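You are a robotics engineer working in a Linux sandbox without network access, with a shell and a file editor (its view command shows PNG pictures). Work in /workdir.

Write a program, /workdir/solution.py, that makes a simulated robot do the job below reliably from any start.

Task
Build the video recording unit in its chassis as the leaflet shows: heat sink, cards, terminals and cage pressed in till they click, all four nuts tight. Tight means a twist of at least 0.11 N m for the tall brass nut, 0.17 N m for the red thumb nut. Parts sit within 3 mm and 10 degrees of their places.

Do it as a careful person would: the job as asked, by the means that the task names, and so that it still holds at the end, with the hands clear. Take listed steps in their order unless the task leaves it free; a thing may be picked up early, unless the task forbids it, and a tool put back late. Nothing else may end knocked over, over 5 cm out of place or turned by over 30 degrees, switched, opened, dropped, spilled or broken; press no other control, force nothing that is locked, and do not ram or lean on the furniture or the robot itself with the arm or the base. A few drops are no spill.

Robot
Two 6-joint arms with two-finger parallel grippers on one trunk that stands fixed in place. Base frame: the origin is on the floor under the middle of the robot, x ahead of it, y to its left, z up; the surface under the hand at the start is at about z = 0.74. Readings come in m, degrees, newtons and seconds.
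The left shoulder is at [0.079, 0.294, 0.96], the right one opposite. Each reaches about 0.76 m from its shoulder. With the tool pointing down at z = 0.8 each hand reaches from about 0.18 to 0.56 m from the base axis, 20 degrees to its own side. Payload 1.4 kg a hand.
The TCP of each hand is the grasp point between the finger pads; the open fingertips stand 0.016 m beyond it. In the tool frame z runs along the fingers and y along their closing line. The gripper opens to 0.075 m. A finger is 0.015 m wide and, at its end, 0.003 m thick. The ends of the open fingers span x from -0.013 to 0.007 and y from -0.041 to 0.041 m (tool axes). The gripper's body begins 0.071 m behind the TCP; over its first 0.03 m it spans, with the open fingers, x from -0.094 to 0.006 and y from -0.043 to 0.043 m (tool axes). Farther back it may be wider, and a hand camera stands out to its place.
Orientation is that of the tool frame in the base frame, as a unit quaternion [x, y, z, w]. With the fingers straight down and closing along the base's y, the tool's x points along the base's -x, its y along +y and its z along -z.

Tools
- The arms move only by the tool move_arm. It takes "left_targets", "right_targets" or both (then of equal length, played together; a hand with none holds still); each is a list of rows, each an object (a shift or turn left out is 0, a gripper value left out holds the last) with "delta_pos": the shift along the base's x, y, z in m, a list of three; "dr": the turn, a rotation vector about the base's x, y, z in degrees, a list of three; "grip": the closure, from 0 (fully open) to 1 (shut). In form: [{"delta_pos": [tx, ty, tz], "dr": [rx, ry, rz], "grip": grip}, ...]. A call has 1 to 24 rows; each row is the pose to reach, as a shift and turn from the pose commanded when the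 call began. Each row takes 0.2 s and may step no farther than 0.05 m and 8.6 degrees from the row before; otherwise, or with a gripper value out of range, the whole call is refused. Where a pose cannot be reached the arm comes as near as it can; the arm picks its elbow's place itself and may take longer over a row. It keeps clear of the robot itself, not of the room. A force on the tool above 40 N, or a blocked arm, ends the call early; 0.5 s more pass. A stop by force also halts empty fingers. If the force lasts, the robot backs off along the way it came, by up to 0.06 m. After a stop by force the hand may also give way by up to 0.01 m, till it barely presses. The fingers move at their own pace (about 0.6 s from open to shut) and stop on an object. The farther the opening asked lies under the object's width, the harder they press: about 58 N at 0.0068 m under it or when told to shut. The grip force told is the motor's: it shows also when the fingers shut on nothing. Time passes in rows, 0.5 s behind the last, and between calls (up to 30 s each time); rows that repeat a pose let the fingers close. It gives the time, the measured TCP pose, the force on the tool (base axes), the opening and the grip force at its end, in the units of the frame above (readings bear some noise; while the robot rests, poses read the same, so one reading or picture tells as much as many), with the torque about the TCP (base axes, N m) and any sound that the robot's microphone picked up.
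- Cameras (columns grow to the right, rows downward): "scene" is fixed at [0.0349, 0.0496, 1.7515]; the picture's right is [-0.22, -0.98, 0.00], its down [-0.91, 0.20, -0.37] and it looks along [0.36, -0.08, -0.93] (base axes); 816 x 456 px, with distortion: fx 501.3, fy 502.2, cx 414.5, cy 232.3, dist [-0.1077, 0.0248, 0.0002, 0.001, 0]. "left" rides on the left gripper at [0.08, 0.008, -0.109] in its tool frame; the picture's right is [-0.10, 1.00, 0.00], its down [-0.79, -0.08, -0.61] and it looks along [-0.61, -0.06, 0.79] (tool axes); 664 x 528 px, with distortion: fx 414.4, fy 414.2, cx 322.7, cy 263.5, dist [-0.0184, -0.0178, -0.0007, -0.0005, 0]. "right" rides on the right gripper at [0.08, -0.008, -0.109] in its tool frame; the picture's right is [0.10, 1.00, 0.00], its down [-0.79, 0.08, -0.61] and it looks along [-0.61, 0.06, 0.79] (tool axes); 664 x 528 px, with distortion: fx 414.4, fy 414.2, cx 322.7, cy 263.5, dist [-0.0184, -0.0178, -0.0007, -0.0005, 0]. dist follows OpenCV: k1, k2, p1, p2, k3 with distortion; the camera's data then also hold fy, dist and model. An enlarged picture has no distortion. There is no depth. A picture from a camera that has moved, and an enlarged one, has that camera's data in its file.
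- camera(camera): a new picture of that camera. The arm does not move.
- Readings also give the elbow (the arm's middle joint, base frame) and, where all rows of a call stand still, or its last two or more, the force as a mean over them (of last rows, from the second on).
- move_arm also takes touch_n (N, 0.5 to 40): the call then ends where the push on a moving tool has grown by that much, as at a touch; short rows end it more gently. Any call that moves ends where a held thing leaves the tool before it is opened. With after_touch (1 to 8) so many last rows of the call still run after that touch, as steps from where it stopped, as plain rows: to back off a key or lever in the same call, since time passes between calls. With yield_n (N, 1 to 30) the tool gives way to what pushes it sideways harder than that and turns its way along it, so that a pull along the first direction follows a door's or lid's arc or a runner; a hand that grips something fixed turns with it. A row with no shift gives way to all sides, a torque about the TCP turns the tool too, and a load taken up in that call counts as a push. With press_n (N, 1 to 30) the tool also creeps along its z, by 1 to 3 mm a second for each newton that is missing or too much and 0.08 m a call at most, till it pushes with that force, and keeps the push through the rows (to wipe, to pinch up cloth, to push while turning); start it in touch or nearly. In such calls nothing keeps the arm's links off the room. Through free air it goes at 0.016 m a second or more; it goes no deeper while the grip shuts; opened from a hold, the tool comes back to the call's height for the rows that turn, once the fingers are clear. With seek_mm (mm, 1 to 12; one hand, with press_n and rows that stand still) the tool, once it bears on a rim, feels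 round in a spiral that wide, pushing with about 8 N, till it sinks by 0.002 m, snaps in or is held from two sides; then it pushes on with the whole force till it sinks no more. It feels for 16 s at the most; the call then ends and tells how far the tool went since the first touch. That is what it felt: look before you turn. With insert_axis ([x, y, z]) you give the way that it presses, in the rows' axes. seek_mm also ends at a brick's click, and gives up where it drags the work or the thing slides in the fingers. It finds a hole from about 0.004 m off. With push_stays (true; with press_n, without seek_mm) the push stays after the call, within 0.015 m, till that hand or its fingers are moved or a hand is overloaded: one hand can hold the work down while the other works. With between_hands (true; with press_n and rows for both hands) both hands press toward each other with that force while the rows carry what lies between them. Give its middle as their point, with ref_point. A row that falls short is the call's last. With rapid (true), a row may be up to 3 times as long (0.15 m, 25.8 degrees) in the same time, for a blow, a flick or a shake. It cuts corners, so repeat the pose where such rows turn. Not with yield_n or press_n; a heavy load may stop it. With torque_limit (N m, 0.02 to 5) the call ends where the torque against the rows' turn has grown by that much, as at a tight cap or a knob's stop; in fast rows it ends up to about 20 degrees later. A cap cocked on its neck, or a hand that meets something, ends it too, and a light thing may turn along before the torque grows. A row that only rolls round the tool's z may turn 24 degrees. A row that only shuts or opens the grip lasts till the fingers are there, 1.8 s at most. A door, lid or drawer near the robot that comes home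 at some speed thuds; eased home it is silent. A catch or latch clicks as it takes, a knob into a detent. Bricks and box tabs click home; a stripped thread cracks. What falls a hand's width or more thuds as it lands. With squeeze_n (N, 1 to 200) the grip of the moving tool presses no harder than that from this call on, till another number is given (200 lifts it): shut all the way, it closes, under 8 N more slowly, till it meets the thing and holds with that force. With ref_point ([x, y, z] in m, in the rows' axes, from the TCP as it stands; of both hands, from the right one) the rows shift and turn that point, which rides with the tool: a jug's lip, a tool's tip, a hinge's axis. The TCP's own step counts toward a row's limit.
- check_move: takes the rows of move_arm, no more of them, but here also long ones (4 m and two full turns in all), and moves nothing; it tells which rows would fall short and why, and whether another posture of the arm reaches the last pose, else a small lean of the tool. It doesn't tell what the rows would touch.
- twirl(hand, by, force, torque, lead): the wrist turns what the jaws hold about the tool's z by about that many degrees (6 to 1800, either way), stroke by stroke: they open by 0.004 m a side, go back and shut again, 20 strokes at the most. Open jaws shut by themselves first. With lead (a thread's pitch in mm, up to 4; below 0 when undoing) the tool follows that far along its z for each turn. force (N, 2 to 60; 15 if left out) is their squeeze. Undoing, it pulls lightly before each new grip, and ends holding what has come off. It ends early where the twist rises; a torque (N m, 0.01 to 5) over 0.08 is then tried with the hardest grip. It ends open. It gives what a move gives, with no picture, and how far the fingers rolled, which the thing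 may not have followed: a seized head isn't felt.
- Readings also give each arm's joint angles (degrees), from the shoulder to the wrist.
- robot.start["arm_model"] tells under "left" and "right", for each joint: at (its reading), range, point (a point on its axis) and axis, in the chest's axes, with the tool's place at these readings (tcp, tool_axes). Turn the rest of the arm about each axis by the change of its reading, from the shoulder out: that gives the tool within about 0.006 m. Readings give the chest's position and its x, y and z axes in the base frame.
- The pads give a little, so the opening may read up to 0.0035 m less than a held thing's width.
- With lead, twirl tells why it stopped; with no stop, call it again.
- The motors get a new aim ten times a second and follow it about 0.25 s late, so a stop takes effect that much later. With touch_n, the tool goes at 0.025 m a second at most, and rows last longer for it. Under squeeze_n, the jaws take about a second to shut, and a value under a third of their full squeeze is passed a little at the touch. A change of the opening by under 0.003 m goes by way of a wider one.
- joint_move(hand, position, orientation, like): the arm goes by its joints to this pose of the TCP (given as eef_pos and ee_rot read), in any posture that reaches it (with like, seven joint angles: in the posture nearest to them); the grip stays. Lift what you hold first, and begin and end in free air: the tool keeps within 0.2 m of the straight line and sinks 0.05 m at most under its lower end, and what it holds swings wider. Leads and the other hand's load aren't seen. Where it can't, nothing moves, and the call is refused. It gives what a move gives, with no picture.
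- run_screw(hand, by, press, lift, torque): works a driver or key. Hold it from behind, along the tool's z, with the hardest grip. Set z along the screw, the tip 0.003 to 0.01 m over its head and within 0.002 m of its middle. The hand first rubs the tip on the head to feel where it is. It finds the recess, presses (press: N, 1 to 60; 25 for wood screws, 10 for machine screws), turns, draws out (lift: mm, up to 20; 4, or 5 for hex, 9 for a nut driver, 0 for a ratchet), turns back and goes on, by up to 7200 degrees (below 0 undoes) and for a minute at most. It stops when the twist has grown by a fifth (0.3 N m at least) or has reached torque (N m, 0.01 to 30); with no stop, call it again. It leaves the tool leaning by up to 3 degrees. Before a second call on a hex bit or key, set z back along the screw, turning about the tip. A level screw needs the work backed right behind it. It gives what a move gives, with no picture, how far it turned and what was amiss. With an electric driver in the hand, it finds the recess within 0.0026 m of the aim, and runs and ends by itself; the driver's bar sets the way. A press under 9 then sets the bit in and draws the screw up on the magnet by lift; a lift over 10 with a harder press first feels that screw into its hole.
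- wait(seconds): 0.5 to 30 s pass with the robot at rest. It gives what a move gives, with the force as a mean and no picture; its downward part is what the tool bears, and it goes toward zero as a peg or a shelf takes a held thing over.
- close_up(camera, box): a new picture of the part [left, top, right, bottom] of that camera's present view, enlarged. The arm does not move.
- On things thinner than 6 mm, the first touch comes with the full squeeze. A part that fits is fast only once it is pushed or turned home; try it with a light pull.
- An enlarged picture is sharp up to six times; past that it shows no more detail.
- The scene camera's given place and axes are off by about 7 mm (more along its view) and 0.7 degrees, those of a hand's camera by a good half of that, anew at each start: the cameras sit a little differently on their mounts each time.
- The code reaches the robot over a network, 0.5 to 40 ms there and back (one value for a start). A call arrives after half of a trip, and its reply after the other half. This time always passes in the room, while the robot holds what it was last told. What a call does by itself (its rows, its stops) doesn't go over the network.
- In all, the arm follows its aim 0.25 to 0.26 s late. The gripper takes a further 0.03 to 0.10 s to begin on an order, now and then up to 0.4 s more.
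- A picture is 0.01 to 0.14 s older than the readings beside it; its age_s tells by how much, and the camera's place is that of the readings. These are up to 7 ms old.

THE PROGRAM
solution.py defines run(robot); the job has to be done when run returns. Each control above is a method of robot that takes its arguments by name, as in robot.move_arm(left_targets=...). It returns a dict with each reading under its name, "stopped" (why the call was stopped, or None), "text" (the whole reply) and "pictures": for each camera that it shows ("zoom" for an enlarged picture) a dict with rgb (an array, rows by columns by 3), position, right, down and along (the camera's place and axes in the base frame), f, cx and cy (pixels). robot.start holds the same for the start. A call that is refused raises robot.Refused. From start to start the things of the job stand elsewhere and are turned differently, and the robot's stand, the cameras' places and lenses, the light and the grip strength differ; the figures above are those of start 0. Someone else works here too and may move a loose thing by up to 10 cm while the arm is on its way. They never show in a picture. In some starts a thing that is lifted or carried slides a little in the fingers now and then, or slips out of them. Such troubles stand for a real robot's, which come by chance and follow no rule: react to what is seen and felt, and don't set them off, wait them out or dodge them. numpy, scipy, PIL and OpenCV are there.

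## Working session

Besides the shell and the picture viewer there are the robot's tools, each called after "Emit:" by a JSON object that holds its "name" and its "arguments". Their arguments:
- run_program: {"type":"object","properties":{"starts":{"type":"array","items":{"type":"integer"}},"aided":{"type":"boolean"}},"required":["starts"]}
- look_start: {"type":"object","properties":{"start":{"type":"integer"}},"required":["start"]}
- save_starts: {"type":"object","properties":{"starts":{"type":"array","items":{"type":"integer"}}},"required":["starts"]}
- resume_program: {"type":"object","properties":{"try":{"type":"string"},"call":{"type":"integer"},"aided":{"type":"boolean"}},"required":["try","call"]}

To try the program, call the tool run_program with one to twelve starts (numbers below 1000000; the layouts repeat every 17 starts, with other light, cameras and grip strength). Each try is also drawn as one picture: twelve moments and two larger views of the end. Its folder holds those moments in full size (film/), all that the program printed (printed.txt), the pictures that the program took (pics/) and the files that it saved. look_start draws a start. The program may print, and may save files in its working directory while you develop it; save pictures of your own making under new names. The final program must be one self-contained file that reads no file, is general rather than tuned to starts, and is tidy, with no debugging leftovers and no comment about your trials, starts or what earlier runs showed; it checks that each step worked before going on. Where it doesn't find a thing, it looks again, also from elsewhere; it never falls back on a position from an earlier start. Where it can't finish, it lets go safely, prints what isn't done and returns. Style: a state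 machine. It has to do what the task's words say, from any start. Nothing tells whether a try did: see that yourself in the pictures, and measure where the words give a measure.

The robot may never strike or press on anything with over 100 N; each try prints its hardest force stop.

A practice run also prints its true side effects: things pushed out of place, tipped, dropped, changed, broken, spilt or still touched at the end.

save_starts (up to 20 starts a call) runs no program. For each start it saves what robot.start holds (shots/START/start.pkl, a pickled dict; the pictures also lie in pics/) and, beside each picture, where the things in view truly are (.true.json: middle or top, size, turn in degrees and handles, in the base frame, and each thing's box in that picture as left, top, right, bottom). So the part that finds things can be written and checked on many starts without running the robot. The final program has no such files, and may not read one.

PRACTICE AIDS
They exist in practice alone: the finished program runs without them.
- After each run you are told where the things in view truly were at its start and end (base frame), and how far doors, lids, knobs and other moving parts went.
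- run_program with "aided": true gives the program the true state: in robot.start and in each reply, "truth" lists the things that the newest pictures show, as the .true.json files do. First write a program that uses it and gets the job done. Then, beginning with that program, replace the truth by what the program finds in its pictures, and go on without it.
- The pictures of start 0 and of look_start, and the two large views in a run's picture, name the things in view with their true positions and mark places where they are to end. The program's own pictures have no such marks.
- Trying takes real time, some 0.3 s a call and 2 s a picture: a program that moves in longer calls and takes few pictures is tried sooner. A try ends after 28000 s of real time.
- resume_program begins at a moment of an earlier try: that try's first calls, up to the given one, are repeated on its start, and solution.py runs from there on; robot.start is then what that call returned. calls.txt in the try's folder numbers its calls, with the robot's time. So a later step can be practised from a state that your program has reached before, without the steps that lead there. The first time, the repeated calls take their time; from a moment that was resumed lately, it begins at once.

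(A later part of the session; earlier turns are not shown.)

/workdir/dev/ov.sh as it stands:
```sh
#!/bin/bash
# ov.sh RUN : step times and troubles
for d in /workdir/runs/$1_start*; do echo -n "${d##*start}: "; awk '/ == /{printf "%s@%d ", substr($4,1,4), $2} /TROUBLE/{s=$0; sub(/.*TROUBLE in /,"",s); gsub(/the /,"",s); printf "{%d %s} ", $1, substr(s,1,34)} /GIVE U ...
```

```bash
cd /workdir; dev/ov.sh 028 | cut -c1-330
```

```text
17: boar@45 bras@79 lid@416 all@549 END 554 cpu 53

20: lid@59 {78 align: something is in hand's way} {96 align: arm was stopped} {123 carry: no free way for arm} red@282 {242 grip: fingers did not get round pa} {252 grip: fingers did not get round pa} END 623 cpu 126

25: boar@68 bras@125 lid@484 {288 grip: fingers did not get round pa} {327 align: something is in hand's way} END 634 cpu 74

26: lid@79 red@134 {209 turn_nut: fingers did not close on} {241 turn_nut: fingers did not close on} {281 turn_nut: fingers did not close on} {315 turn_nut: fingers did not close on} red@572 END 622 cpu 71

35: lid@70 {116 carry: arm was stopped on its way} {147 release: something is in hand's wa} {148 recover: something is in hand's wa} {150 recover: something is in hand's wa} {152 recover: something is in hand's wa} {153 recover: something is in hand's wa} red@237 red@304 cage@385 {287 noplan} {297 noplan} {342 noplan} {351 nopla

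36: boar@74 bras@158 bras@223 memo@355 lid@407 all@517 END 523 cpu 94

41: lid@74 red@227 {217 turn_nut: arm was stopped at nut} {246 turn_nut: arm was stopped at nut} red@367 fan@452 {353 noplan} {365 noplan} END 628 cpu 249

47: fan@71 {56 approach: arm was stopped on its w} lid@193 red@229 red@325 {221 noplan} {231 noplan} {278 noplan} {288 noplan} {332 noplan} END 642 cpu 226

52: cage@62 lid@118 {99 carry: no free way for arm} {101 recover: arm was stopped} {119 grip: fingers did not get round pa} {132 carry: no free way for arm} {134 carry: no free way for arm} {136 carry: no free way for arm} {137 carry: no free way for arm} {138 carry: no free way for arm} {139 carry: no free way for arm} {140 car

53: boar@74 bras@161 bras@246 lid@319 {243 carry: arm was stopped on its way} {286 carry: arm was stopped on its way} {322 lower: lid does not go in} {325 carry: no free way for arm} red@485 all@566 END 571 cpu 100

58: cage@52 lid@111 red@236 {231 turn_nut: arm was stopped at nut} {260 turn_nut: arm was stopped at nut} {312 turn_nut: arm was stopped at nut} {337 turn_nut: arm was stopped at nut} {403 turn_nut: arm was stopped at nut} {428 turn_nut: arm was stopped at nut} END 623 cpu 75

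64: fan@111 {76 approach: arm was stopped on its w} boar@257 powe@317 lid@426 all@470 END 476 cpu 136
```

```bash
cd /workdir && wc -l src/*.py && cat dev/cfg.json && cat dev/log.sh && ls runs | tail -15
```

```text
   265 src/a_geometry.py
   165 src/b_models.py
   276 src/c_vision.py
    91 src/d_kinematics.py
   122 src/e_world.py
   292 src/f_arm.py
    83 src/g_motion.py
    79 src/h_sight.py
   227 src/i_search.py
   292 src/j_bench.py
   355 src/k_plan.py
   166 src/l_hands.py
    74 src/m_nuts.py
   463 src/p_job.py
  2950 total
{"keep": 0, "hook": "/workdir/tmp/h8.py", "full": ["25", "17", "20", "26", "58"], "steps": {"47": [9, 14, 15, 16], "64": [9, 0, 5, 14], "35": [14, 15, 16, 11], "52": [11, 14, 15, 16], "41": [14, 15, 16, 9], "58": [11, 14, 15], "36": [0, 1, 2, 6, 14], "53": [0, 2, 1, 14, 15], "25": [0, 1, 14], "17": [0, 1, 14], "20": [14, 15, 16], "26": [14, 15, 16]}, "until": "t>620"}#!/bin/bash
# log.sh RUN [from] [to] [extra grep -v pattern]
grep -v -e lead -e register -e settle -e search -e sighting -e "  direct" -e slow -e "down: miss" -e "${4:-@@@}" /workdir/runs/$1/debug.txt | awk -v a=${2:-0} -v b=${3:-99999} '$1>=a && $1<=b' | sed -e 's/  */ /g' -e 's/\[ /[/g' -e 's/ \]/]/g' | cut -c1-${W:-230}
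027_start30
027_start8
027_start9
028_start17
028_start20
028_start25
028_start26
028_start35
028_start36
028_start41
028_start47
028_start52
028_start53
028_start58
028_start64
```

```bash
cd /workdir && cat src/g_motion.py src/f_arm.py
```

```text
# ------------------------------------------------------------------------------------------------------ motion

PARK = np.array([45.0, -5, 95, 75, 0, 0])
TRANSIT_ROOM, LEEWAY, SMALL_PARTS_TOP = 11.0, 2.5, 40.0


def raised(side, q, height):
    """The posture that holds the tool so much higher, or as near to that as the joints allow."""
    if height <= 0:
        return q
    q = bent(joints(side, shifted(chain(side, q)[0], height * Z)), STRETCHED)
    return np.clip(q, JOINT_LOW + LEEWAY, JOINT_HIGH - LEEWAY)


def passage(arm, relief, shell, a, b, floor):
    """The least room that the hand has on the straight way between two postures, also over a level floor."""
    count = int(np.abs((b - a) * (1, 1, 0.7, 0.5, 0.4, 0.3)).sum() / 1.6) + 2
    trunk = trunk_room(arm.side, np.linspace(a, b, count))
    if trunk.min() < min(arm.wary + 2, trunk[0] - 0.5, trunk[-1] - 0.5):
        return -np.inf
    poses = np.array([arm.local @ arm.calibration.tool(q) for q in np.linspace(a, b, count)])
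    return min(relief.room(poses, shell).min(), (poses[:, 2, :3] @ shell[:, :3].T + poses[:, 2, 3:]).min() - floor)


def route(arm, relief, goal):
    """Postures that lead to the goal: up, across and down, as low as there is room."""
    shell, ends = arm.shell(), (arm.q, goal)
    poses = np.array([arm.local @ arm.calibration.tool(q) for q in ends])
    tight = np.minimum(relief.room(poses, shell), 2) - 2.5
    floor = SMALL_PARTS_TOP if np.linalg.norm(poses[0, :2, 3] - poses[1, :2, 3]) > 70 else -np.inf
    inner = [np.r_[q[0] * share + PARK[0] * SIDES[arm.side] * (1 - share), PARK[1:4], q[4:] * share]
             for share in (1, 0.6) for q in [(arm.q + goal) / 2]]
    for middle, level in itertools.product([None] + inner, (-np.inf, 50, 75, 100, 125, 150, 175, 210, 250)):
        up, down = ([raised(arm.side, q, h) for h in np.linspace(0, lift, 2 + int(lift // 70))] if lift > 0 else [q]
                    for q, lift in zip(ends, np.maximum(level - poses[:, 2, 3], 0)))
        across = [up[-1], down[-1]] if middle is None else [up[-1], middle, down[-1]]
        legs = [(across, TRANSIT_ROOM, floor), (up, tight[0], -np.inf), (down, tight[1], -np.inf)]
        if all(passage(arm, relief, shell, a, b, low) >= least for leg, least, low in legs for a, b in zip(leg, leg[1:])):
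            return [leg for leg in (up[1:], across[1:], down[-2::-1]) if leg]
    raise Trouble("no free way for the arm")


def travel(arm, relief, goal):
    """Takes the arm to a posture or a world pose."""
    goal = goal if goal.ndim == 1 else bent(arm.readings(goal), STRAIGHTEST)
    if np.abs(goal - arm.q).max() > 0.8 and not arm.follow(route(arm, relief, goal)):
        raise Trouble("the arm was stopped on its way")


def vantages(arm, targets, distances, rng, slant=45):
    """Tool poses that the arm can take and from which its camera sees a target just past the fingertips."""
    count = len(targets)
    sight = arm.mount[:3, :3] @ unit([0, -0.22, 1])
    facing = np.degrees(np.arctan2(*(targets[:, :2] + KIT_NEAR[:2] - SHOULDER[:2] * (1, SIDES[arm.side])).T[::-1]))
    R = (Rotation.from_rotvec(np.outer(facing + rng.uniform(-120, 120, count), Z), degrees=True)
         * Rotation.from_rotvec(np.outer(angle(sight, Z) - rng.uniform(0, slant, count), Y), degrees=True)
         * Rotation.from_matrix(DOWN)
         * Rotation.from_rotvec(np.outer(rng.uniform(-50, 50, count), sight), degrees=True)).as_matrix()
    poses = np.tile(HERE, (count, 1, 1))
    poses[:, :3, :3] = R
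    poses[:, :3, 3] = targets - R @ arm.mount[:3, 3] - rng.uniform(*distances, (count, 1)) * (R @ sight)
    return poses[arm.reach(poses) > 2 * LEEWAY]


@functools.lru_cache(16)
def open_sky(side, width):
    """Which directions (every fourth pixel) the hand leaves free for its camera, with a margin."""
    eye = at(80, 8 * SIDES[side], -109)
    R = spin(5.7 * SIDES[side] * Z) @ spin(-37.6 * Y) @ spin(90 * Z)
    pixels = np.stack(np.meshgrid(*(np.arange(2, n, 4) for n in HAND_SIZE)), -1)
    rays = np.dstack([(pixels - HAND_CENTRE) / HAND_FOCUS, np.ones(pixels.shape[:2])]) @ R.T
    return ~hand_cover(width).hides(eye, eye + 300 * rays.reshape(-1, 3), 3.0).reshape(pixels.shape[:2])


def in_picture(arm, poses, points):
    """For each tool pose and each point: whether the hand's camera sees it past the fingers."""
    camera = poses @ arm.told_mount
    q = (points - camera[:, None, :3, 3]) @ camera[:, :3, :3]
    pixels = HAND_CENTRE + HAND_FOCUS * q[..., :2] / np.maximum(q[..., 2:], 1)
    inside = ((pixels > 20) & (pixels < HAND_SIZE - 20)).all(-1)
    u, v = np.moveaxis(np.clip(pixels, 0, HAND_SIZE - 1).astype(int) // 4, -1, 0)
    return inside & open_sky(arm.side, round(arm.width))[v, u]

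# --------------------------------------------------------------------------------------------------------- arm

STIFFNESS = np.radians([80.0, 80, 80, 10, 10, 10]) * 1000
FRICTION = np.array([0.15, 0.46, 0.27, 0.22, 0.18, 0.22])
SCATTER = np.array([0.12, 0.2, 0.4, 0.35, 0.17, 0.17])
ROW_SHIFT, ROW_TURN, ROWS, HARDEST = 47.0, 8.2, 24, 200

# What is learnt of an arm: joint offsets, how three joints bend, the kit's shift and turn, the tool's shift and turn.
USUAL_BEND = (0.6, 0.0, 0.85)
ERROR_SPREAD = np.array([1, 1.5, 1.5, 3, 3, 4, 0.5, 0.4, 0.5, 15, 15, 8, 0.6, 0.6, 1, 0.7, 0.7, 0.7, 0.3, 0.3, 0.3])
KIT_NEAR = np.array([535.0, 0.0, 750.0])
UNEXPLAINED = np.diag(np.r_[0.7, 0.7, 0.7, 0.18, 0.18, 0.18] ** 2)


def difference(A, B):
    """The shift of the origin and the turn that lead from pose B to pose A."""
    return np.r_[A[:3, 3] - B[:3, 3], spin_of(A[:3, :3] @ B[:3, :3].T)]


def displaced(T, step):
    """The pose that differs from T by that much."""
    return pose(T[:3, 3] + step[:3], spin(step[3:]) @ T[:3, :3])


class Trouble(Exception):
    """A step did not go as planned."""


class Calibration:
    """Where the tool truly is in the world for given joint readings, learnt from sightings of the kit."""

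    def __init__(self, side, kit):
        self.side, self.sightings = side, []
        self.guess = np.r_[np.zeros(6), USUAL_BEND, kit[:3, 3] - KIT_NEAR, spin_of(kit), np.zeros(6)]
        self.errors, self.spread = self.guess, np.diag(ERROR_SPREAD ** 2)

    @staticmethod
    def frames(errors):
        return pose(KIT_NEAR + errors[9:12], spin(errors[12:15])), pose(errors[15:18], spin(errors[18:21]))

    @staticmethod
    def bend(q, errors):
        lever = np.sin(np.radians(np.cumsum(q[..., 1:4], -1)))
        extra = np.zeros(np.shape(q)) + errors[:6]
        extra[..., 1:4] += errors[6:9] * (lever - (0.5, 0.9, 0.3))
        return extra

    def tool(self, q, errors=None):
        errors = self.errors if errors is None else errors
        kit, tip = self.frames(errors)
        return inv(kit) @ chain(self.side, q + self.bend(q, errors))[0] @ tip

    def readings(self, T):
        """The joint readings at which the tool is at these world poses."""
        kit, tip = self.frames(self.errors)
        true = joints(self.side, kit @ T @ inv(tip))
        q = true - self.bend(true - self.errors[:6], self.errors)
        q[..., 2] = np.where(true[..., 2] < STRAIGHTEST + 1, np.minimum(true[..., 2], q[..., 2]), q[..., 2])
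        return q

    def rates(self, q):
        here = self.tool(q)
        return np.array([difference(self.tool(q, self.errors + d), here) for d in 0.1 * np.eye(len(self.errors))]).T / 0.1

    def doubt(self, q):
        """The covariance of the tool's pose."""
        J = self.rates(q)
        return J @ self.spread @ J.T + UNEXPLAINED

    def learn(self, q, T, info):
        """Takes in a sighting of the tool at T. One that disagrees with all the others counts for little."""
        noise = 4 * np.linalg.inv(info + trust(100, 30)) + UNEXPLAINED
        self.sightings = self.sightings[:12] + self.sightings[12:][-45:] + [[q, T, noise, None]]
        for _ in range(4 if len(self.sightings) < 6 else 1):
            for sighting in self.sightings:
                if len(self.sightings) < 6 or sighting[3] is None:
                    sighting[3] = self.rates(sighting[0])
            misses = np.array([difference(T, self.tool(q)) for q, T, _, _ in self.sightings])
            noises, J = (np.array([sighting[k] for sighting in self.sightings]) for k in (2, 3))
            for again in range(4):
                JW = J.transpose(0, 2, 1) @ np.linalg.inv(noises)
                self.spread = np.linalg.inv(np.diag(ERROR_SPREAD ** -2) + (JW @ J).sum(0))
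                step = self.spread @ ((self.guess - self.errors) / ERROR_SPREAD ** 2 + np.einsum("kij,kj->i", JW, misses))
                rest = (misses - J @ step)[..., None]
                odd = (rest * np.linalg.solve(noises - J @ self.spread @ J.transpose(0, 2, 1), rest)).sum((1, 2))
                if len(odd) < 4 or odd.max() < 35:
                    break
                noises[odd.argmax()] *= 30
            self.errors = self.errors + step


class Arm:
    """One arm. aim is the pose last commanded and read the pose last read, both in the base frame.
    The aim is reckoned so that the tool comes to it with its load; sag is what the load takes."""

    def __init__(self, robot, side, kit):
        self.robot, self.side = robot, side
        self.calibration = Calibration(side, kit)
        self.local = HERE
        self.note(robot.start)
        self.aim = self.read
        self.told_mount = inv(self.read) @ View(robot.start["pictures"][side]).told
        self.mount = self.told_mount
        self.opening, self.load, self.anchor = WIDEST, None, None
        self.heard, self.whites, self.wary = "", [], 0.0
        self.sag, self.slipped = np.zeros(6), False

    def call(self, control, **arguments):
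        reply = getattr(self.robot, control)(**arguments)
        self.heard += str(reply.get("heard") or "")
        return reply

    def note(self, reply):
        def value(name):
            return np.asarray(reply[f"{self.side}_{name}"], float)

        self.read = pose(1000 * value("eef_pos"), Rotation.from_quat(value("ee_rot")).as_matrix())
        self.q, self.width = joints(self.side, self.read), 1000 * float(value("width"))
        self.force, self.moment, self.squeeze = value("force"), value("moment"), float(value("gripper_force"))

    def steady(self):
        """Reads the pose anew till two readings agree."""
        for _ in range(3):
            before = self.read
            self.note(self.call("wait", seconds=0.5))
            if gap(before, self.read)[0] < 1.5:
                break
            debug("UNSTEADY", self.side, (self.q - joints(self.side, before)).round(1), difference(self.read, before).round(1))  #d

    @property
    def T(self):
        """The tool's pose in the world."""
        return self.local @ self.calibration.tool(self.q)

    @property
    def kit(self):
        """The world's pose in the base frame."""
        return Calibration.frames(self.calibration.errors)[0]

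    @property
    def known(self):
        return len(self.calibration.sightings) >= 3 and len(self.whites) > 0

    @property
    def white(self):
        """The shades in which the hand's camera shows the mat."""
        return np.median(self.whites, 0)

    def readings(self, T):
        return self.calibration.readings(inv(self.local) @ T)

    def reach(self, poses):
        """The leeway that the joints and the trunk leave at these world poses; negative where the arm cannot go."""
        q = self.readings(poses)
        spare = leeway(q)
        some = spare > 0
        if some.any():
            spare[some] = np.minimum(spare[some], 2 * (trunk_room(self.side, q[some]) - self.wary) - 2.5)
        return spare

    def shell(self):
        """The hand with what it holds."""
        hand = hand_shell(self.side, self.width)
        if self.load is None:
            return hand
        return np.vstack([hand, shell_of(apply(self.load.T, self.load.model.skin), 0)])

    def cover(self):
        """What hides things from the hand's camera."""
        T = self.T
        return [(hand_cover(round(self.width * 2) / 2), T)] + ([(self.load.model, T @ self.load.T)] if self.load else [])

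    def send(self, aims, openings=None, checked=True, **options):
        """Plays the aims as rows, each with its opening of the fingers. Tells whether they all ran.
        If checked, a surprising reading at their end is taken again."""
        openings = np.clip(np.broadcast_to(self.opening if openings is None else openings, len(aims)), 0, WIDEST)
        self.opening, lag = float(openings[-1]), difference(self.read, self.aim)
        for k in range(0, len(aims), ROWS):
            steps = [difference(T, self.aim) for T in aims[k:k + ROWS]]
            rows = [{"delta_pos": (s[:3] / 1000).tolist(), "dr": s[3:].tolist(), "grip": float(1 - opening / WIDEST)}
                    for s, opening in zip(steps, openings[k:])]
            reply = self.call("move_arm", **{self.side + "_targets": rows}, **options)
            self.note(reply)
            self.wary = min(self.wary + 3 * ("robot's body" in reply["text"]), 9)
            trace(self, aims[k:k + ROWS])  #d
            self.aim, self.slipped = aims[k:k + ROWS][-1], "left the tool" in reply["text"]
            if reply["stopped"] or "out of reach" in reply["text"]:
                self.steady()
                self.aim, self.sag = self.read, np.zeros(6)
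                return False
        if checked and np.linalg.norm((difference(self.read, self.aim) - lag)[:3]) > 5:
            self.steady()
        return True

    def follow(self, legs):
        """Moves the aim straight in joint space through the postures of each leg, easing in and out of the legs."""
        aims, start = [], joints(self.side, self.aim)
        for leg in legs:
            corners = np.vstack([start, leg])
            fine = np.vstack([corners[:1]] + [np.linspace(a, b, 7)[1:] for a, b in zip(corners, corners[1:])])
            poses = [chain(self.side, q)[0] for q in fine]
            run = np.cumsum([0] + [max(d / ROW_SHIFT, a / ROW_TURN, 1e-6) for d, a in map(gap, poses, poses[1:])])
            size = run[-1] * 1.03
            count = int(np.ceil(size + min(size, 2) / 2))
            speeds = np.minimum(np.minimum(np.arange(count), np.arange(count)[::-1]) / 2 + 0.5, 1)
            marks = run[-1] * np.cumsum(speeds) / speeds.sum()
            aims += [chain(self.side, q)[0] for q in np.array([np.interp(marks, run, column) for column in fine.T]).T]
            start = corners[-1]
        return self.send(aims + aims[-1:])

    def posture(self, T, force=(0, 0, 0), point=(0, 0, 0)):
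        """The joint aims that hold the tool at T while a point of it pushes with a force (N)."""
        q = bent(self.readings(T), STRAIGHTEST)
        J = jacobian(self.side, q, apply(chain(self.side, q)[0], point))
        return q + np.degrees(J[:3]).T @ force / STIFFNESS

    def rows(self, postures, lead=1.0):
        """The aims that lead through joint aims, each joint led by that share of its friction."""
        postures, aims = np.array(postures), [self.aim]
        earlier = np.vstack([np.tile(self.q, (4, 1)), postures])[:len(postures)]
        for q in postures + lead * FRICTION * np.tanh((postures - earlier) / SCATTER):
            last, goal = aims[-1], chain(self.side, q)[0]
            count = int(max(np.divide(gap(last, goal), (ROW_SHIFT, ROW_TURN)))) + 1
            aims += [blend(last, goal, (k + 1) / count) for k in range(count)]
        return aims[1:]

    def steer(self, postures, lead=1.0, rest=1, checked=True):
        """Plays joint aims and then rests for some rows. Tells whether they all ran."""
        aims = self.rows(postures, lead)
        return self.send(aims + aims[-1:] * rest, checked=checked)

    def glide(self, goals, step=6.0, point=(0, 0, 0), force=(0, 0, 0)):
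        """Moves a point of the tool straight from pose to pose, by about step mm a row."""
        postures = []
        for start, goal in zip([self.T, *goals], goals):
            count = int(max(np.divide(gap(start, goal, point), (step, step)))) + 1
            postures += [self.posture(blend(start, goal, (k + 1) / count, point), force, point) for k in range(count)]
        if not self.steer(postures):
            raise Trouble("the arm was stopped")

    def miss(self, T, point=(0, 0, 0)):
        return apply(T, point) - apply(self.T, point)

    def learn_aim(self, T):
        """In free air, what the tool misses of a pose beyond its scatter is owed to the load or to a stop."""
        q = bent(self.readings(T), STRAIGHTEST)
        share = 0.95 - 0.85 * np.exp(-np.sum(((q - self.q) / SCATTER) ** 2) / 40)
        miss = share * difference(self.read, chain(self.side, q)[0])
        self.aim, self.sag = displaced(self.aim, miss), self.sag + miss * (self.load is not None)

    def unload(self):
        self.aim, self.sag, self.load = displaced(self.aim, -self.sag), np.zeros(6), None

    def settle(self, T, within=(1.5, 1.5, 2.5), tries=3, point=(0, 0, 0)):
        """Glides to a pose in free air, again till it is there."""
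        for _ in range(tries):
            self.glide([T], 8.0, point)
            if self.miss(T, point)[2] < -20:
                raise Trouble("something is in the hand's way")
            self.learn_aim(T)
            debug(f"   settle {self.miss(T, point).round(1)} {gap(T, self.T)[1]:.1f}")  #d
            if (np.abs(self.miss(T, point)) < within).all() and gap(T, self.T)[1] < 1.0:
                break

    def open(self, opening):
        self.send([self.aim], opening, squeeze_n=HARDEST)

    def close(self, force=HARDEST):
        self.send([self.aim], 0, squeeze_n=force)

    def frame_round(self, points, least=110):
        """The corners of the part of the camera's view that shows some world points."""
        q = apply(inv(self.T @ self.mount), points)
        pixels = HAND_CENTRE + HAND_FOCUS * q[:, :2] / np.maximum(q[:, 2:], 1)
        half = HAND_SIZE / 2 * np.clip((np.ptp(pixels, axis=0) / HAND_SIZE).max(), least / HAND_SIZE[0], 1)
        middle = np.clip((pixels.min(0) + pixels.max(0)) / 2, half, HAND_SIZE - half)
        return np.r_[middle - half, middle + half].round().astype(int).tolist()

    def picture(self, points=None):
        """A picture of the hand's camera at rest, enlarged to these world points if any are given."""
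        for _ in range(3):
            if points is None:
                view = View(self.call("camera", camera=self.side)["pictures"][self.side])
            else:
                view = View(self.call("close_up", camera=self.side, box=self.frame_round(points))["pictures"]["zoom"])
            if gap(view.told, self.read @ self.told_mount)[0] < 1.3:
                break
            debug("MOVED", self.side, difference(view.told, self.read @ self.told_mount).round(1))  #d
            self.steady()
        view.T = self.T @ self.mount
        return view
```

```bash
cd /workdir && cat src/p_job.py
```

```text
# ------------------------------------------------------------------------------------------------ state machine

class Seat:
    """Where a part belongs and how it is made fast. It enters at the height of the mouth, which is depth above
    its place, and it has to come straight down through the headroom."""

    def __init__(self, kind, place, mouth, fastening=None, headroom=0):
        self.kind, self.place, self.fastening = kind, np.array(place, float), fastening
        self.depth = mouth - self.place[2]
        self.headroom = max(headroom, self.depth + 6)

    def holds(self, T, leniency=1.0):
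        """Whether a part at T sits here; a nut may stand higher on its thread."""
        model, seated = MODELS[self.kind], pose(self.place)
        T = like(self.kind, T, seated)
        off = apply(T, model.middle) - apply(seated, model.middle)
        off[2] -= np.clip(off[2], 0, THREAD * (self.fastening == "thread"))
        return np.linalg.norm(off) < leniency * (2 + model.radius / 80) and gap(T, seated)[1] < 6.5 * leniency


TOP = BOARD_Z + PCB
LEAFLET = [Seat("board", BOARD_AT, STUD_TOP), *(Seat("brass nut", (*stud, TOP), STUD_TOP, "thread") for stud in STUDS),
           Seat("coin cell", (-6, -5, TOP), 18.7), Seat("heat sink", (6, 39, 12.6), 14.6, "click"),
           Seat("power card", (20, 77, TOP), 18.6, "click"), Seat("memory card", (-28, 27, TOP), 18.7, "click"),
           *(Seat("terminal", (46, y, TOP), 17.4, "click") for y in (57, 25)),
           Seat("fan", (-48, 40, FLOOR_Z), 20), Seat("filter", (-58, 40, FLOOR_Z), 19.7),
           Seat("cage", (0, -60, FLOOR_Z), 15, "click"), *(Seat("disk", (0, y, 8.7), 28) for y in (-44, -76)),
           Seat("lid", (0, 0, LID_Z), LID_Z + POST_TOP - SHOULDER_Z, headroom=POST_TOP - LID_Z + 6),
           *(Seat("red nut", (*post, LID_Z + LID_HEIGHT), POST_TOP, "thread") for post in POSTS)]


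# Where a part is aimed at in successive tries: along the camera's line of sight and across it.
DITHER = ((0, 0), (0, 0), (2, 0), (-2, 0), (3.8, 0), (-3.8, 0), (0, 1.5), (0, -1.5))


class State(enum.Enum):
    FIND_KIT = "find_kit"
    SURVEY = "survey"
    NEXT_STEP = "next_step"
    SEARCH = "search"
    LOCATE = "locate"
    PLAN = "plan"
    APPROACH = "approach"
    GRIP = "grip"
    CARRY = "carry"
    ALIGN = "align"
    LOWER = "lower"
    PRESS = "press"
    RELEASE = "release"
    INSPECT = "inspect"
    REACH_NUT = "reach_nut"
    TURN_NUT = "turn_nut"
    TEST_NUT = "test_nut"
    RECOVER = "recover"
    GIVE_UP = "give_up"
    FINISH = "finish"
    DONE = "done"


class Progress:
    """How far one step of the leaflet has got."""

    def __init__(self):
        self.thing = self.move = self.origin = self.lost_at = self.stroke = self.free_twist = None
        self.aside, self.fast = np.zeros(3), False
        self.looks = self.plans = self.regrasps = self.troubles = self.misgrips = self.misfits = self.misfits_before = 0
        self.strokes = self.turned = self.firm = 0


class Job:
    """Each state is a method that does one step, checks it and returns the next state."""

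    def __init__(self, robot):
        self.robot, self.state, self.rng = robot, State.FIND_KIT, np.random.default_rng(0)
        self.arms, self.arm, self.bench = {}, None, None
        self.todo, self.now = list(LEAFLET), Progress()

    def step(self):
        try:
            self.state = getattr(self, self.state.value)()
        except Exception as trouble:
            print(f"Trouble in {self.state.value}: {trouble}")
            debug(f"TROUBLE in {self.state.value}: {trouble}", *[] if isinstance(trouble, Trouble) else ["CRASH", __import__("traceback").format_exc()])  #d
            self.now.troubles += 1
            self.now.misgrips += self.state is State.GRIP
            self.now.misfits += self.state in (State.LOWER, State.PRESS)
            self.state = {State.GIVE_UP: State.FINISH, State.FINISH: State.DONE}.get(self.state, State.RECOVER)

    @property
    def seat(self):
        return self.todo[0]

    @property
    def depth(self):
        """How far above the end of the move the part begins to enter its place."""
        move = self.now.move
        if move.onto == "seat":
            return self.seat.depth - (apply(move.end, MODELS[self.seat.kind].middle) - apply(move.rest, MODELS[self.seat.kind].middle))[2]
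        return HOLDERS[move.onto][2] if move.onto in HOLDERS else 0

    def park(self, arm):
        travel(arm, self.bench.relief() if arm is self.arm else self.bench.fog(), PARK * (SIDES[arm.side], 1, 1, 1, 1, 1))

    def use(self, arm):
        """Lets this arm work: the other one gets out of its way, and the first time its errors are learnt."""
        if arm is not self.arm:
            self.park(next(other for other in self.arms.values() if other is not arm))
            self.arm = arm
        if arm.mount is arm.told_mount:
            measure_mount(arm)
        for _ in range(8):
            if arm.known:
                return
            postures = [sighting[0] for sighting in arm.calibration.sightings]
            travel(arm, self.bench.fog(), chassis_vantage(arm, self.bench.fog(), postures, self.rng))
            view, score = self.bench.look(arm)
            debug(f"{arm.side} sighting {score:.2f}")  #d
            if arm.known:
                self.bench.place_trunk(*(each.kit for each in self.arms.values()))
                self.bench.examine(arm, view)
        raise Trouble(f"the {arm.side} camera does not find the kit")

    def go_and_look(self, offer, loyalty, points=None):
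        """Takes the arm with the best offer (tool pose and worth) there. Gives its picture and that worth."""
        while True:
            offers = [(*offer(arm), arm) for arm in self.arms.values()]
            T, worth, arm = max(offers, key=lambda each: each[1] * (loyalty if each[2] is self.arm else 1))
            debug(f"search {arm.side} gains {[round(o[1]) for o in offers]} missing {[k for k in SIGNS if self.bench.missing(k)]}")  #d
            if T is None:
                raise Trouble("no place to look from")
            known = arm.known
            self.use(arm)
            if known:
                travel(arm, self.bench.fog(), T)
                return self.bench.look(arm, points)[0], max(each[1] for each in offers)

    def explore(self, interest):
        """Looks from where most of the interesting cells show. Gives how much that was worth."""
        self.now.looks += 1
        view, worth = self.go_and_look(lambda arm: self.bench.best_vantage(arm, interest, self.rng), 2.5)
        self.bench.examine(self.arm, view)
        return worth

    def lose(self, fallen_at=None):
        """The part is not where it was thought to lie, or it has fallen: it is sought round that place."""
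        place = self.now.thing.middle if fallen_at is None else fallen_at
        self.bench.misses += [(self.seat.kind, place)] * (fallen_at is None)
        self.bench.forget(self.now.thing)
        self.now.thing, self.now.lost_at, self.now.looks = None, place * (1, 1, 0), 0
        self.now.troubles += 1
        return State.SEARCH

    def find_kit(self):
        kit = find_kit(View(self.robot.start["pictures"]["scene"])).T
        self.arms = {side: Arm(self.robot, side, kit) for side in SIDES}
        self.arm, self.bench = self.arms["right"], Bench(kit)
        return State.SURVEY

    def survey(self):
        if not self.arms["left"].known:
            self.use(self.arms["left"])
        if any(map(self.bench.missing, SIGNS)) and self.now.looks < 12 and self.explore(np.ones(len(CELLS_SEARCHED))) > 25:
            return State.SURVEY
        return State.NEXT_STEP

    def next_step(self):
        self.now = Progress()
        self.bench.place_trunk(*(each.kit for each in self.arms.values()))
        debug("==", *([self.seat.kind, self.seat.place] if self.todo else ["all done"]))  #d
        return State.SEARCH if self.todo else State.FINISH

    def search(self):
        now, bench, kind = self.now, self.bench, self.seat.kind
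        if now.troubles > 20 or now.looks > 24:
            return State.GIVE_UP
        if bench.loose(kind):
            now.thing = next((thing for thing in bench.loose(kind) if thing.aloft and not thing.located), None)
            return State.LOCATE if now.thing else State.PLAN
        if now.looks == 10:
            bench.misses = []
        interest = np.ones(len(CELLS_SEARCHED))
        if now.lost_at is not None:
            interest = 0.05 + 3 * np.exp(-0.5 * (np.linalg.norm(CELLS_SEARCHED - now.lost_at, axis=1) / 70) ** 2)
        if now.lost_at is None and now.looks < 6 or now.looks % 3 != 1:
            self.explore(interest)
        else:
            place = self.rng.choice(CELLS_SEARCHED) if now.lost_at is None else now.lost_at + (now.looks - 1) * self.rng.normal(0, 4, 3)
            place[2] = max(bench.base(place, 60), 0)
            now.looks += 1
            view, _ = self.go_and_look(lambda arm: bench.side_vantage(arm, place, 60, [eye for eye, _ in bench.looks], self.rng), 1.5)
            bench.examine(self.arm, view)
            if not bench.loose(kind) and (now.origin is not None or now.looks > 9):
                bench.rummage(self.arm, view, kind, place)
        return State.SEARCH

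    def locate(self):
        """Measures a part from two sides."""
        thing, views, whites = self.now.thing, [], []
        place, radius = thing.middle, thing.model.radius
        while len(views) < 2:
            eyes = [view.T[:3, 3] for view in views]
            views.append(self.go_and_look(lambda arm: self.bench.side_vantage(arm, place, radius, eyes, self.rng), 1.5,
                                          around(place, 1.6 * radius + 8))[0])
            whites.append(self.arm.white)
        found = self.bench.triangulate(thing, views, whites)
        debug(f"  located {found.score:.2f} c{found.colour:.2f} s{found.shown:.2f} at {found.T[:3, 3].round(1)} up {found.T[2, :3]}")  #d
        if found.score < 0.5 or found.colour < 0 or found.shown < 0.1:
            return self.lose()
        thing.T, thing.located = found.T, True
        if self.seat.fastening != "click" and self.seat.holds(found.T, 3 if self.now.turned >= 720 else 1.15):
            return self.accept(found.T)
        return self.lose() if self.bench.buried(thing, found.T) and not self.seat.holds(found.T, 3) else State.PLAN

    def plan(self):
        now, held = self.now, self.arm.load is not None
        prices = {side: 0.7 * (arm is not self.arm) for side, arm in self.arms.items()}
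        prices.update(regrasp=REGRASP, delay=1 + 4 * now.regrasps, direct=60 * (held and now.misfits - now.misfits_before > 2))
        offers = [(*plan(self.bench, self.arms, thing, self.seat, prices, self.rng), thing)
                  for thing in ([now.thing] if now.thing else self.bench.loose(self.seat.kind))]
        cost, move, now.thing = min(offers, key=lambda offer: offer[0])
        now.plans += 1
        if move is None and not held and not now.thing.located:
            return State.LOCATE
        if move is None and not held and now.plans < 12:
            debug("no plan, so it is something else")  #d
            return self.lose()
        if move is None or now.plans > 24:
            debug("no plan")  #d
            return State.GIVE_UP
        now.move, now.misfits_before = move, now.misfits
        debug(f"plan {cost:.1f} {move.side} w{move.width:.0f} lean {angle((move.start @ move.pick)[:3, 2], -Z):.0f}>{angle((move.end @ move.grip)[:3, 2], -Z):.0f} onto {move.onto} {now.thing.middle.round()} > {move.end[:3, 3].round()}")  #d
        return State.CARRY if held else State.APPROACH

    def approach(self):
        """Goes over the part and looks whether it still lies as planned."""
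        thing, move = self.now.thing, self.now.move
        arm = self.arms[move.side]
        self.use(arm)
        arm.opening, relief = WIDEST, self.bench.relief()
        travel(arm, relief, above(arm, relief, move.start @ move.pick, 24, hand_shell(arm.side, WIDEST), 5))
        found = self.bench.identify(arm, look_at(self.bench, arm, thing), thing.kind, thing.middle, thing)
        planned = move.start
        shift, turn = gap(like(thing.kind, found.T, planned), planned, thing.model.middle)
        debug(f"  seen {found.score:.2f} c{found.colour:.2f} s{found.shown:.2f} moved {shift:.1f} {turn:.1f}")  #d
        if found.shown < 0.3 and found.score < 0.7:
            return State.GRIP if thing.located else State.LOCATE
        if found.score < 0.52 or found.colour < 0:
            return self.lose()
        if max(shift, turn) > 12 and not convincing(found):
            return State.LOCATE
        thing.T, move.start = found.T, like(thing.kind, found.T, planned)
        fits = feasible(arm, self.bench.relief(), move.start @ move.pick, move.width + 3)
        if max(shift, turn) < 12 and fits and arm.reach((move.end @ move.grip)[None])[0] > 0.5:
            return State.GRIP
        return State.GRIP if shift < 2 and turn < 3 and self.now.plans % 3 == 0 else State.PLAN

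    def grip(self):
        now = self.now
        now.origin, now.fast, now.turned = now.move.start, False, 0
        take(self.bench, self.arm, now.thing, now.move)
        return State.CARRY

    def carry(self):
        arm, relief, move = self.arm, self.bench.relief(), self.now.move
        tool = like(arm.load.kind, move.end, move.end @ move.grip @ arm.load.T) @ inv(arm.load.T)
        self.now.aside = way_down(arm, relief, tool, self.depth + 20)
        travel(arm, relief, above(arm, relief, shifted(tool, self.now.aside), self.depth + 10, arm.shell(), 4 + 0.06 * arm.load.model.radius))
        return State.ALIGN

    def align(self):
        """Brings the part close over its place, by what the hand's camera shows of both."""
        arm, goal, height = self.arm, self.now.move.end, self.depth + 8
        for again in range(3):
            slid, tool = look_at_load(self.bench, arm), hold_at(arm, goal)
            if slid and not feasible(arm, self.bench.relief(), tool, arm.width + 1) or arm.reach(tool[None])[0] < -0.7 and self.now.plans % 3:
                return State.PLAN
            foot, high = foot_of(arm), load_offset(arm, goal)[2]
            start = within_reach(arm, hold_at(arm, goal, height), foot)
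            if again == 2 or (np.divide(gap(start, arm.T, foot), (7, 2.5)) < 1).all():
                break
            if high > height + 20:
                way = [within_reach(arm, shifted(hold_at(arm, goal, h), self.now.aside), foot) for h in (high, height + 12)]
                arm.glide(way, 8, foot)
            arm.settle(start, 3, 2, foot)
        return State.LOWER

    def lower(self):
        """Sets the part down, and rubs it round where it meets the rim of its place."""
        arm, now, depth = self.arm, self.now, self.depth
        fastening = self.seat.fastening if now.move.onto == "seat" else None
        sight = unit((arm.T @ arm.mount)[:3, 2] * (1, 1, 0) + 0.01 * X)
        goal = shifted(now.move.end, np.array([sight, np.cross(Z, sight)]).T @ DITHER[now.misfits % len(DITHER)])
        foot, bottom = foot_of(arm), THREAD * (fastening == "thread")
        arm.heard, level = "", max(depth - 6, bottom - 1, 0)
        arm.glide([within_reach(arm, hold_at(arm, goal, depth + 3), foot), hold_at(arm, goal, level)], 2.5, foot)
        debug(f"  lowered to {level:.1f}: {load_offset(arm, now.move.end).round(1)} {arm.heard}")  #d
        if now.move.onto == "ground":
            return State.RELEASE
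        heavy = arm.load.kind == "lid"
        for again, force in enumerate((2.5, 8, 8) if heavy else (2.5, 2.5)):
            if again:
                wiggle(arm, hold_at(arm, goal, load_offset(arm, goal)[2]), *((3, 2.5), (8, 5))[again - 1])
            if load_offset(arm, goal)[2] < depth - 3.5:
                arm.glide([hold_at(arm, goal, bottom)], 3, foot)
                level = bottom
            push(arm, hold_at(arm, goal, level), force)
            if fastening == "click" and "snap" in arm.heard:
                return State.PRESS
            look_at_load(self.bench, arm)
            debug(f"  seen at {load_offset(arm, now.move.end).round(1)}")  #d
            enough = depth - 3 if fastening else 2 if not again else depth - 3.5 if heavy else max(0.45 * depth, 2)
            if load_offset(arm, goal)[2] < enough or again and fastening == "click":
                return State.PRESS if fastening == "click" else State.RELEASE
        raise Trouble(f"the {arm.load.kind} does not go in")

    def press(self):
        """Pushes harder and harder till the part clicks."""
        arm = self.arm
        tool = hold_at(arm, self.now.move.end)
        for force in range(6, 31, 3):
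            slant = 1 - np.degrees(np.arcsin(min(9.5 / force, 1))) / max(angle(tool[:3, 2], -Z), 1)
            if "snap" in arm.heard or not push(arm, tool, force, np.clip(max((force - 12) / 20, slant), 0, 0.7)):
                break
            if np.linalg.norm(arm.miss(tool, foot_of(arm))[:2]) > 4 + force / 6:
                break
        self.now.fast = "snap" in arm.heard
        if not self.now.fast:
            raise Trouble(f"the {arm.load.kind} does not click")
        return State.RELEASE

    def release(self):
        now = self.now
        now.thing = let_go(self.bench, self.arm)
        withdraw(self.bench, self.arm)
        now.thing.T, now.thing.aloft = now.move.rest, now.move.onto == "seat"
        now.regrasps += 1
        if now.fast:
            return self.accept(now.thing.T)
        return State.INSPECT if now.move.onto == "seat" else State.PLAN

    def inspect(self):
        """Looks whether the part sits in its place."""
        arm, thing, seat = self.arm, self.now.thing, self.seat
        play = THREAD / 2 * (seat.fastening == "thread")
        thing.T = pose(seat.place + play * Z * (not self.now.fast))
        view = look_at(self.bench, arm, thing)
        covers = arm.cover() + self.bench.covers(view.T[:3, 3], thing.middle, 1.5 * thing.model.radius, thing)
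        found = fit(thing.model, [view], thing.T, trust((0.8, 0.8, 1 + play), 2), blurs_for(thing.model)[1:], covers)
        judged(thing.model, found, view, covers, arm.white)
        snap(f"seated {found.score:.2f}", view, [(thing.model, found.T), (self.bench.unit(), HERE)], covers + [(thing.model, found.T)])  #d
        debug(f"  seated {found.score:.2f} c{found.colour:.2f} s{found.shown:.2f} n{found.count} off {difference(found.T, like(thing.kind, pose(seat.place), found.T)).round(1)}")  #d
        if found.score > 0.55 and found.colour > 0 and found.shown > 0.1 and seat.holds(found.T):
            return self.accept(found.T)
        return State.LOCATE

    def accept(self, T):
        """The part is in its place at T. A nut is done only when it is tight and has come down."""
        now, seat = self.now, self.seat
        if seat.fastening == "thread" and not (now.fast and T[2, 3] < seat.place[2] + 2.5):
            now.thing.T, now.fast, now.troubles = pose(seat.place + THREAD / 2 * Z), False, now.troubles + 1
            return State.REACH_NUT if now.troubles < 20 else State.GIVE_UP
        now.thing.T, now.thing.seated = pose(seat.place), True
        self.todo.pop(0)
        return State.NEXT_STEP

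    def reach_nut(self):
        """Puts the fingers round a nut that stands on its thread, with the longest turn ahead of them."""
        now, nut = self.now, self.now.thing
        prices = {side: 0.7 * (arm is not self.arm) for side, arm in self.arms.items()}
        stroke = now.stroke = best_stroke(self.arms, self.bench.relief(nut), nut.kind, nut.T[:3, 3], prices)
        if stroke is None:
            return State.GIVE_UP
        arm, relief, middle = stroke.arm, self.bench.relief(), len(stroke.tools) // 2
        debug(f"  stroke {arm.side} {stroke.degrees} lean {angle(stroke.tools[0][:3, 2], -Z):.0f}")  #d
        self.use(arm)
        travel(arm, relief, above(arm, relief, stroke.tools[middle], 20, hand_shell(arm.side, WIDEST), 4))
        look_at(self.bench, arm, nut)
        arm.opening = stroke.width + 2 * NUT_GAP
        descend(arm, stroke.tools[middle], 16)
        arm.glide(list(stroke.tools[middle::-1]))
        arm.close()
        twists = stroke.turn(8)
        now.free_twist, now.firm = min(np.median(twists), 0.12), 0
        debug(f"  first twists {twists.round(2)} w {arm.width:.1f} sq {arm.squeeze}")  #d
        return State.TURN_NUT

    def turn_nut(self):
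        now = self.now
        now.stroke.regrip()
        twist = now.stroke.turn()[0] - now.free_twist
        now.strokes, now.turned = now.strokes + 1, now.turned + now.stroke.degrees
        debug(f"   stroke {now.turned:.0f} twist {twist:.2f} off {difference(self.arm.T, now.stroke.tools[-1]).round(1)} sq {self.arm.squeeze} {self.arm.heard}")  #d
        if now.turned > 20 * 360:
            return State.GIVE_UP
        tight = TIGHT[self.seat.kind]
        due = now.turned > FREE_TURN and (twist > tight or now.strokes % 4 == 0)
        return State.TEST_NUT if due or twist > 2 * tight or self.arm.slipped else State.TURN_NUT

    def test_nut(self):
        """Turns in stages and reads the twist. The nut is tight when it bears enough in two turns running,
        or far more than that all through one."""
        now, tight = self.now, TIGHT[self.seat.kind]
        now.stroke.regrip()
        twists = now.stroke.turn(8) - now.free_twist
        now.turned += now.stroke.degrees
        now.firm = now.firm + 1 + (np.median(twists) > 1.5 * tight) if np.quantile(twists, 0.85) > 1.2 * tight else 0
        debug(f"  test {now.turned:.0f} twists {twists.round(2)} sq {self.arm.squeeze} {self.arm.heard}")  #d
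        if now.firm < 2:
            return State.TEST_NUT if now.firm else State.TURN_NUT
        now.fast, now.stroke = True, None
        part_fingers(self.bench, self.arm, now.thing)
        withdraw(self.bench, self.arm)
        return State.INSPECT

    def recover(self):
        """Gets the hand clear after a trouble and takes the step up again where that is safe."""
        arm, now = self.arm, self.now
        if now.troubles > 20:
            return State.GIVE_UP
        if not self.arms["left"].known:
            return State.SURVEY
        if arm.load and arm.width > EMPTY:
            rise(arm, self.depth + 8)
            return State.CARRY if now.misfits - now.misfits_before < 3 and now.troubles % 5 else State.PLAN
        dropped = arm.load and apply(arm.T, arm.load.middle)
        if arm.opening == 0 and arm.width > EMPTY:
            part_fingers(self.bench, arm, now.thing)
        withdraw(self.bench, arm)
        if dropped is not None:
            return self.lose(dropped)
        if now.stroke:
            now.stroke = None
            return State.INSPECT
        if now.thing and (now.thing.aloft or now.misgrips % 3 == 2):
            return State.LOCATE
        return State.SEARCH

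    def give_up(self):
        """Puts a held part back where it was taken and gets the hand clear."""
        arm, relief = self.arm, self.bench.relief()
        debug(f"GIVE UP {self.seat.kind}")  #d
        if arm.load and arm.width > EMPTY:
            tool = self.now.origin @ inv(arm.load.T)
            travel(arm, relief, above(arm, relief, tool, 25, arm.shell(), 4))
            arm.glide([tool], 4.0)
            let_go(self.bench, arm)
        elif arm.opening == 0:
            part_fingers(self.bench, arm, self.now.thing)
        withdraw(self.bench, arm)
        return State.FINISH

    def finish(self):
        self.park(self.arm)
        return State.DONE


def run(robot):
    np.empty(30_000_000, np.uint8)
    job = Job(robot)
    while job.state is not State.DONE:
        job.step()
    print("Not done: " + ", ".join(seat.kind for seat in job.todo) if job.todo else "The unit is built.")
```

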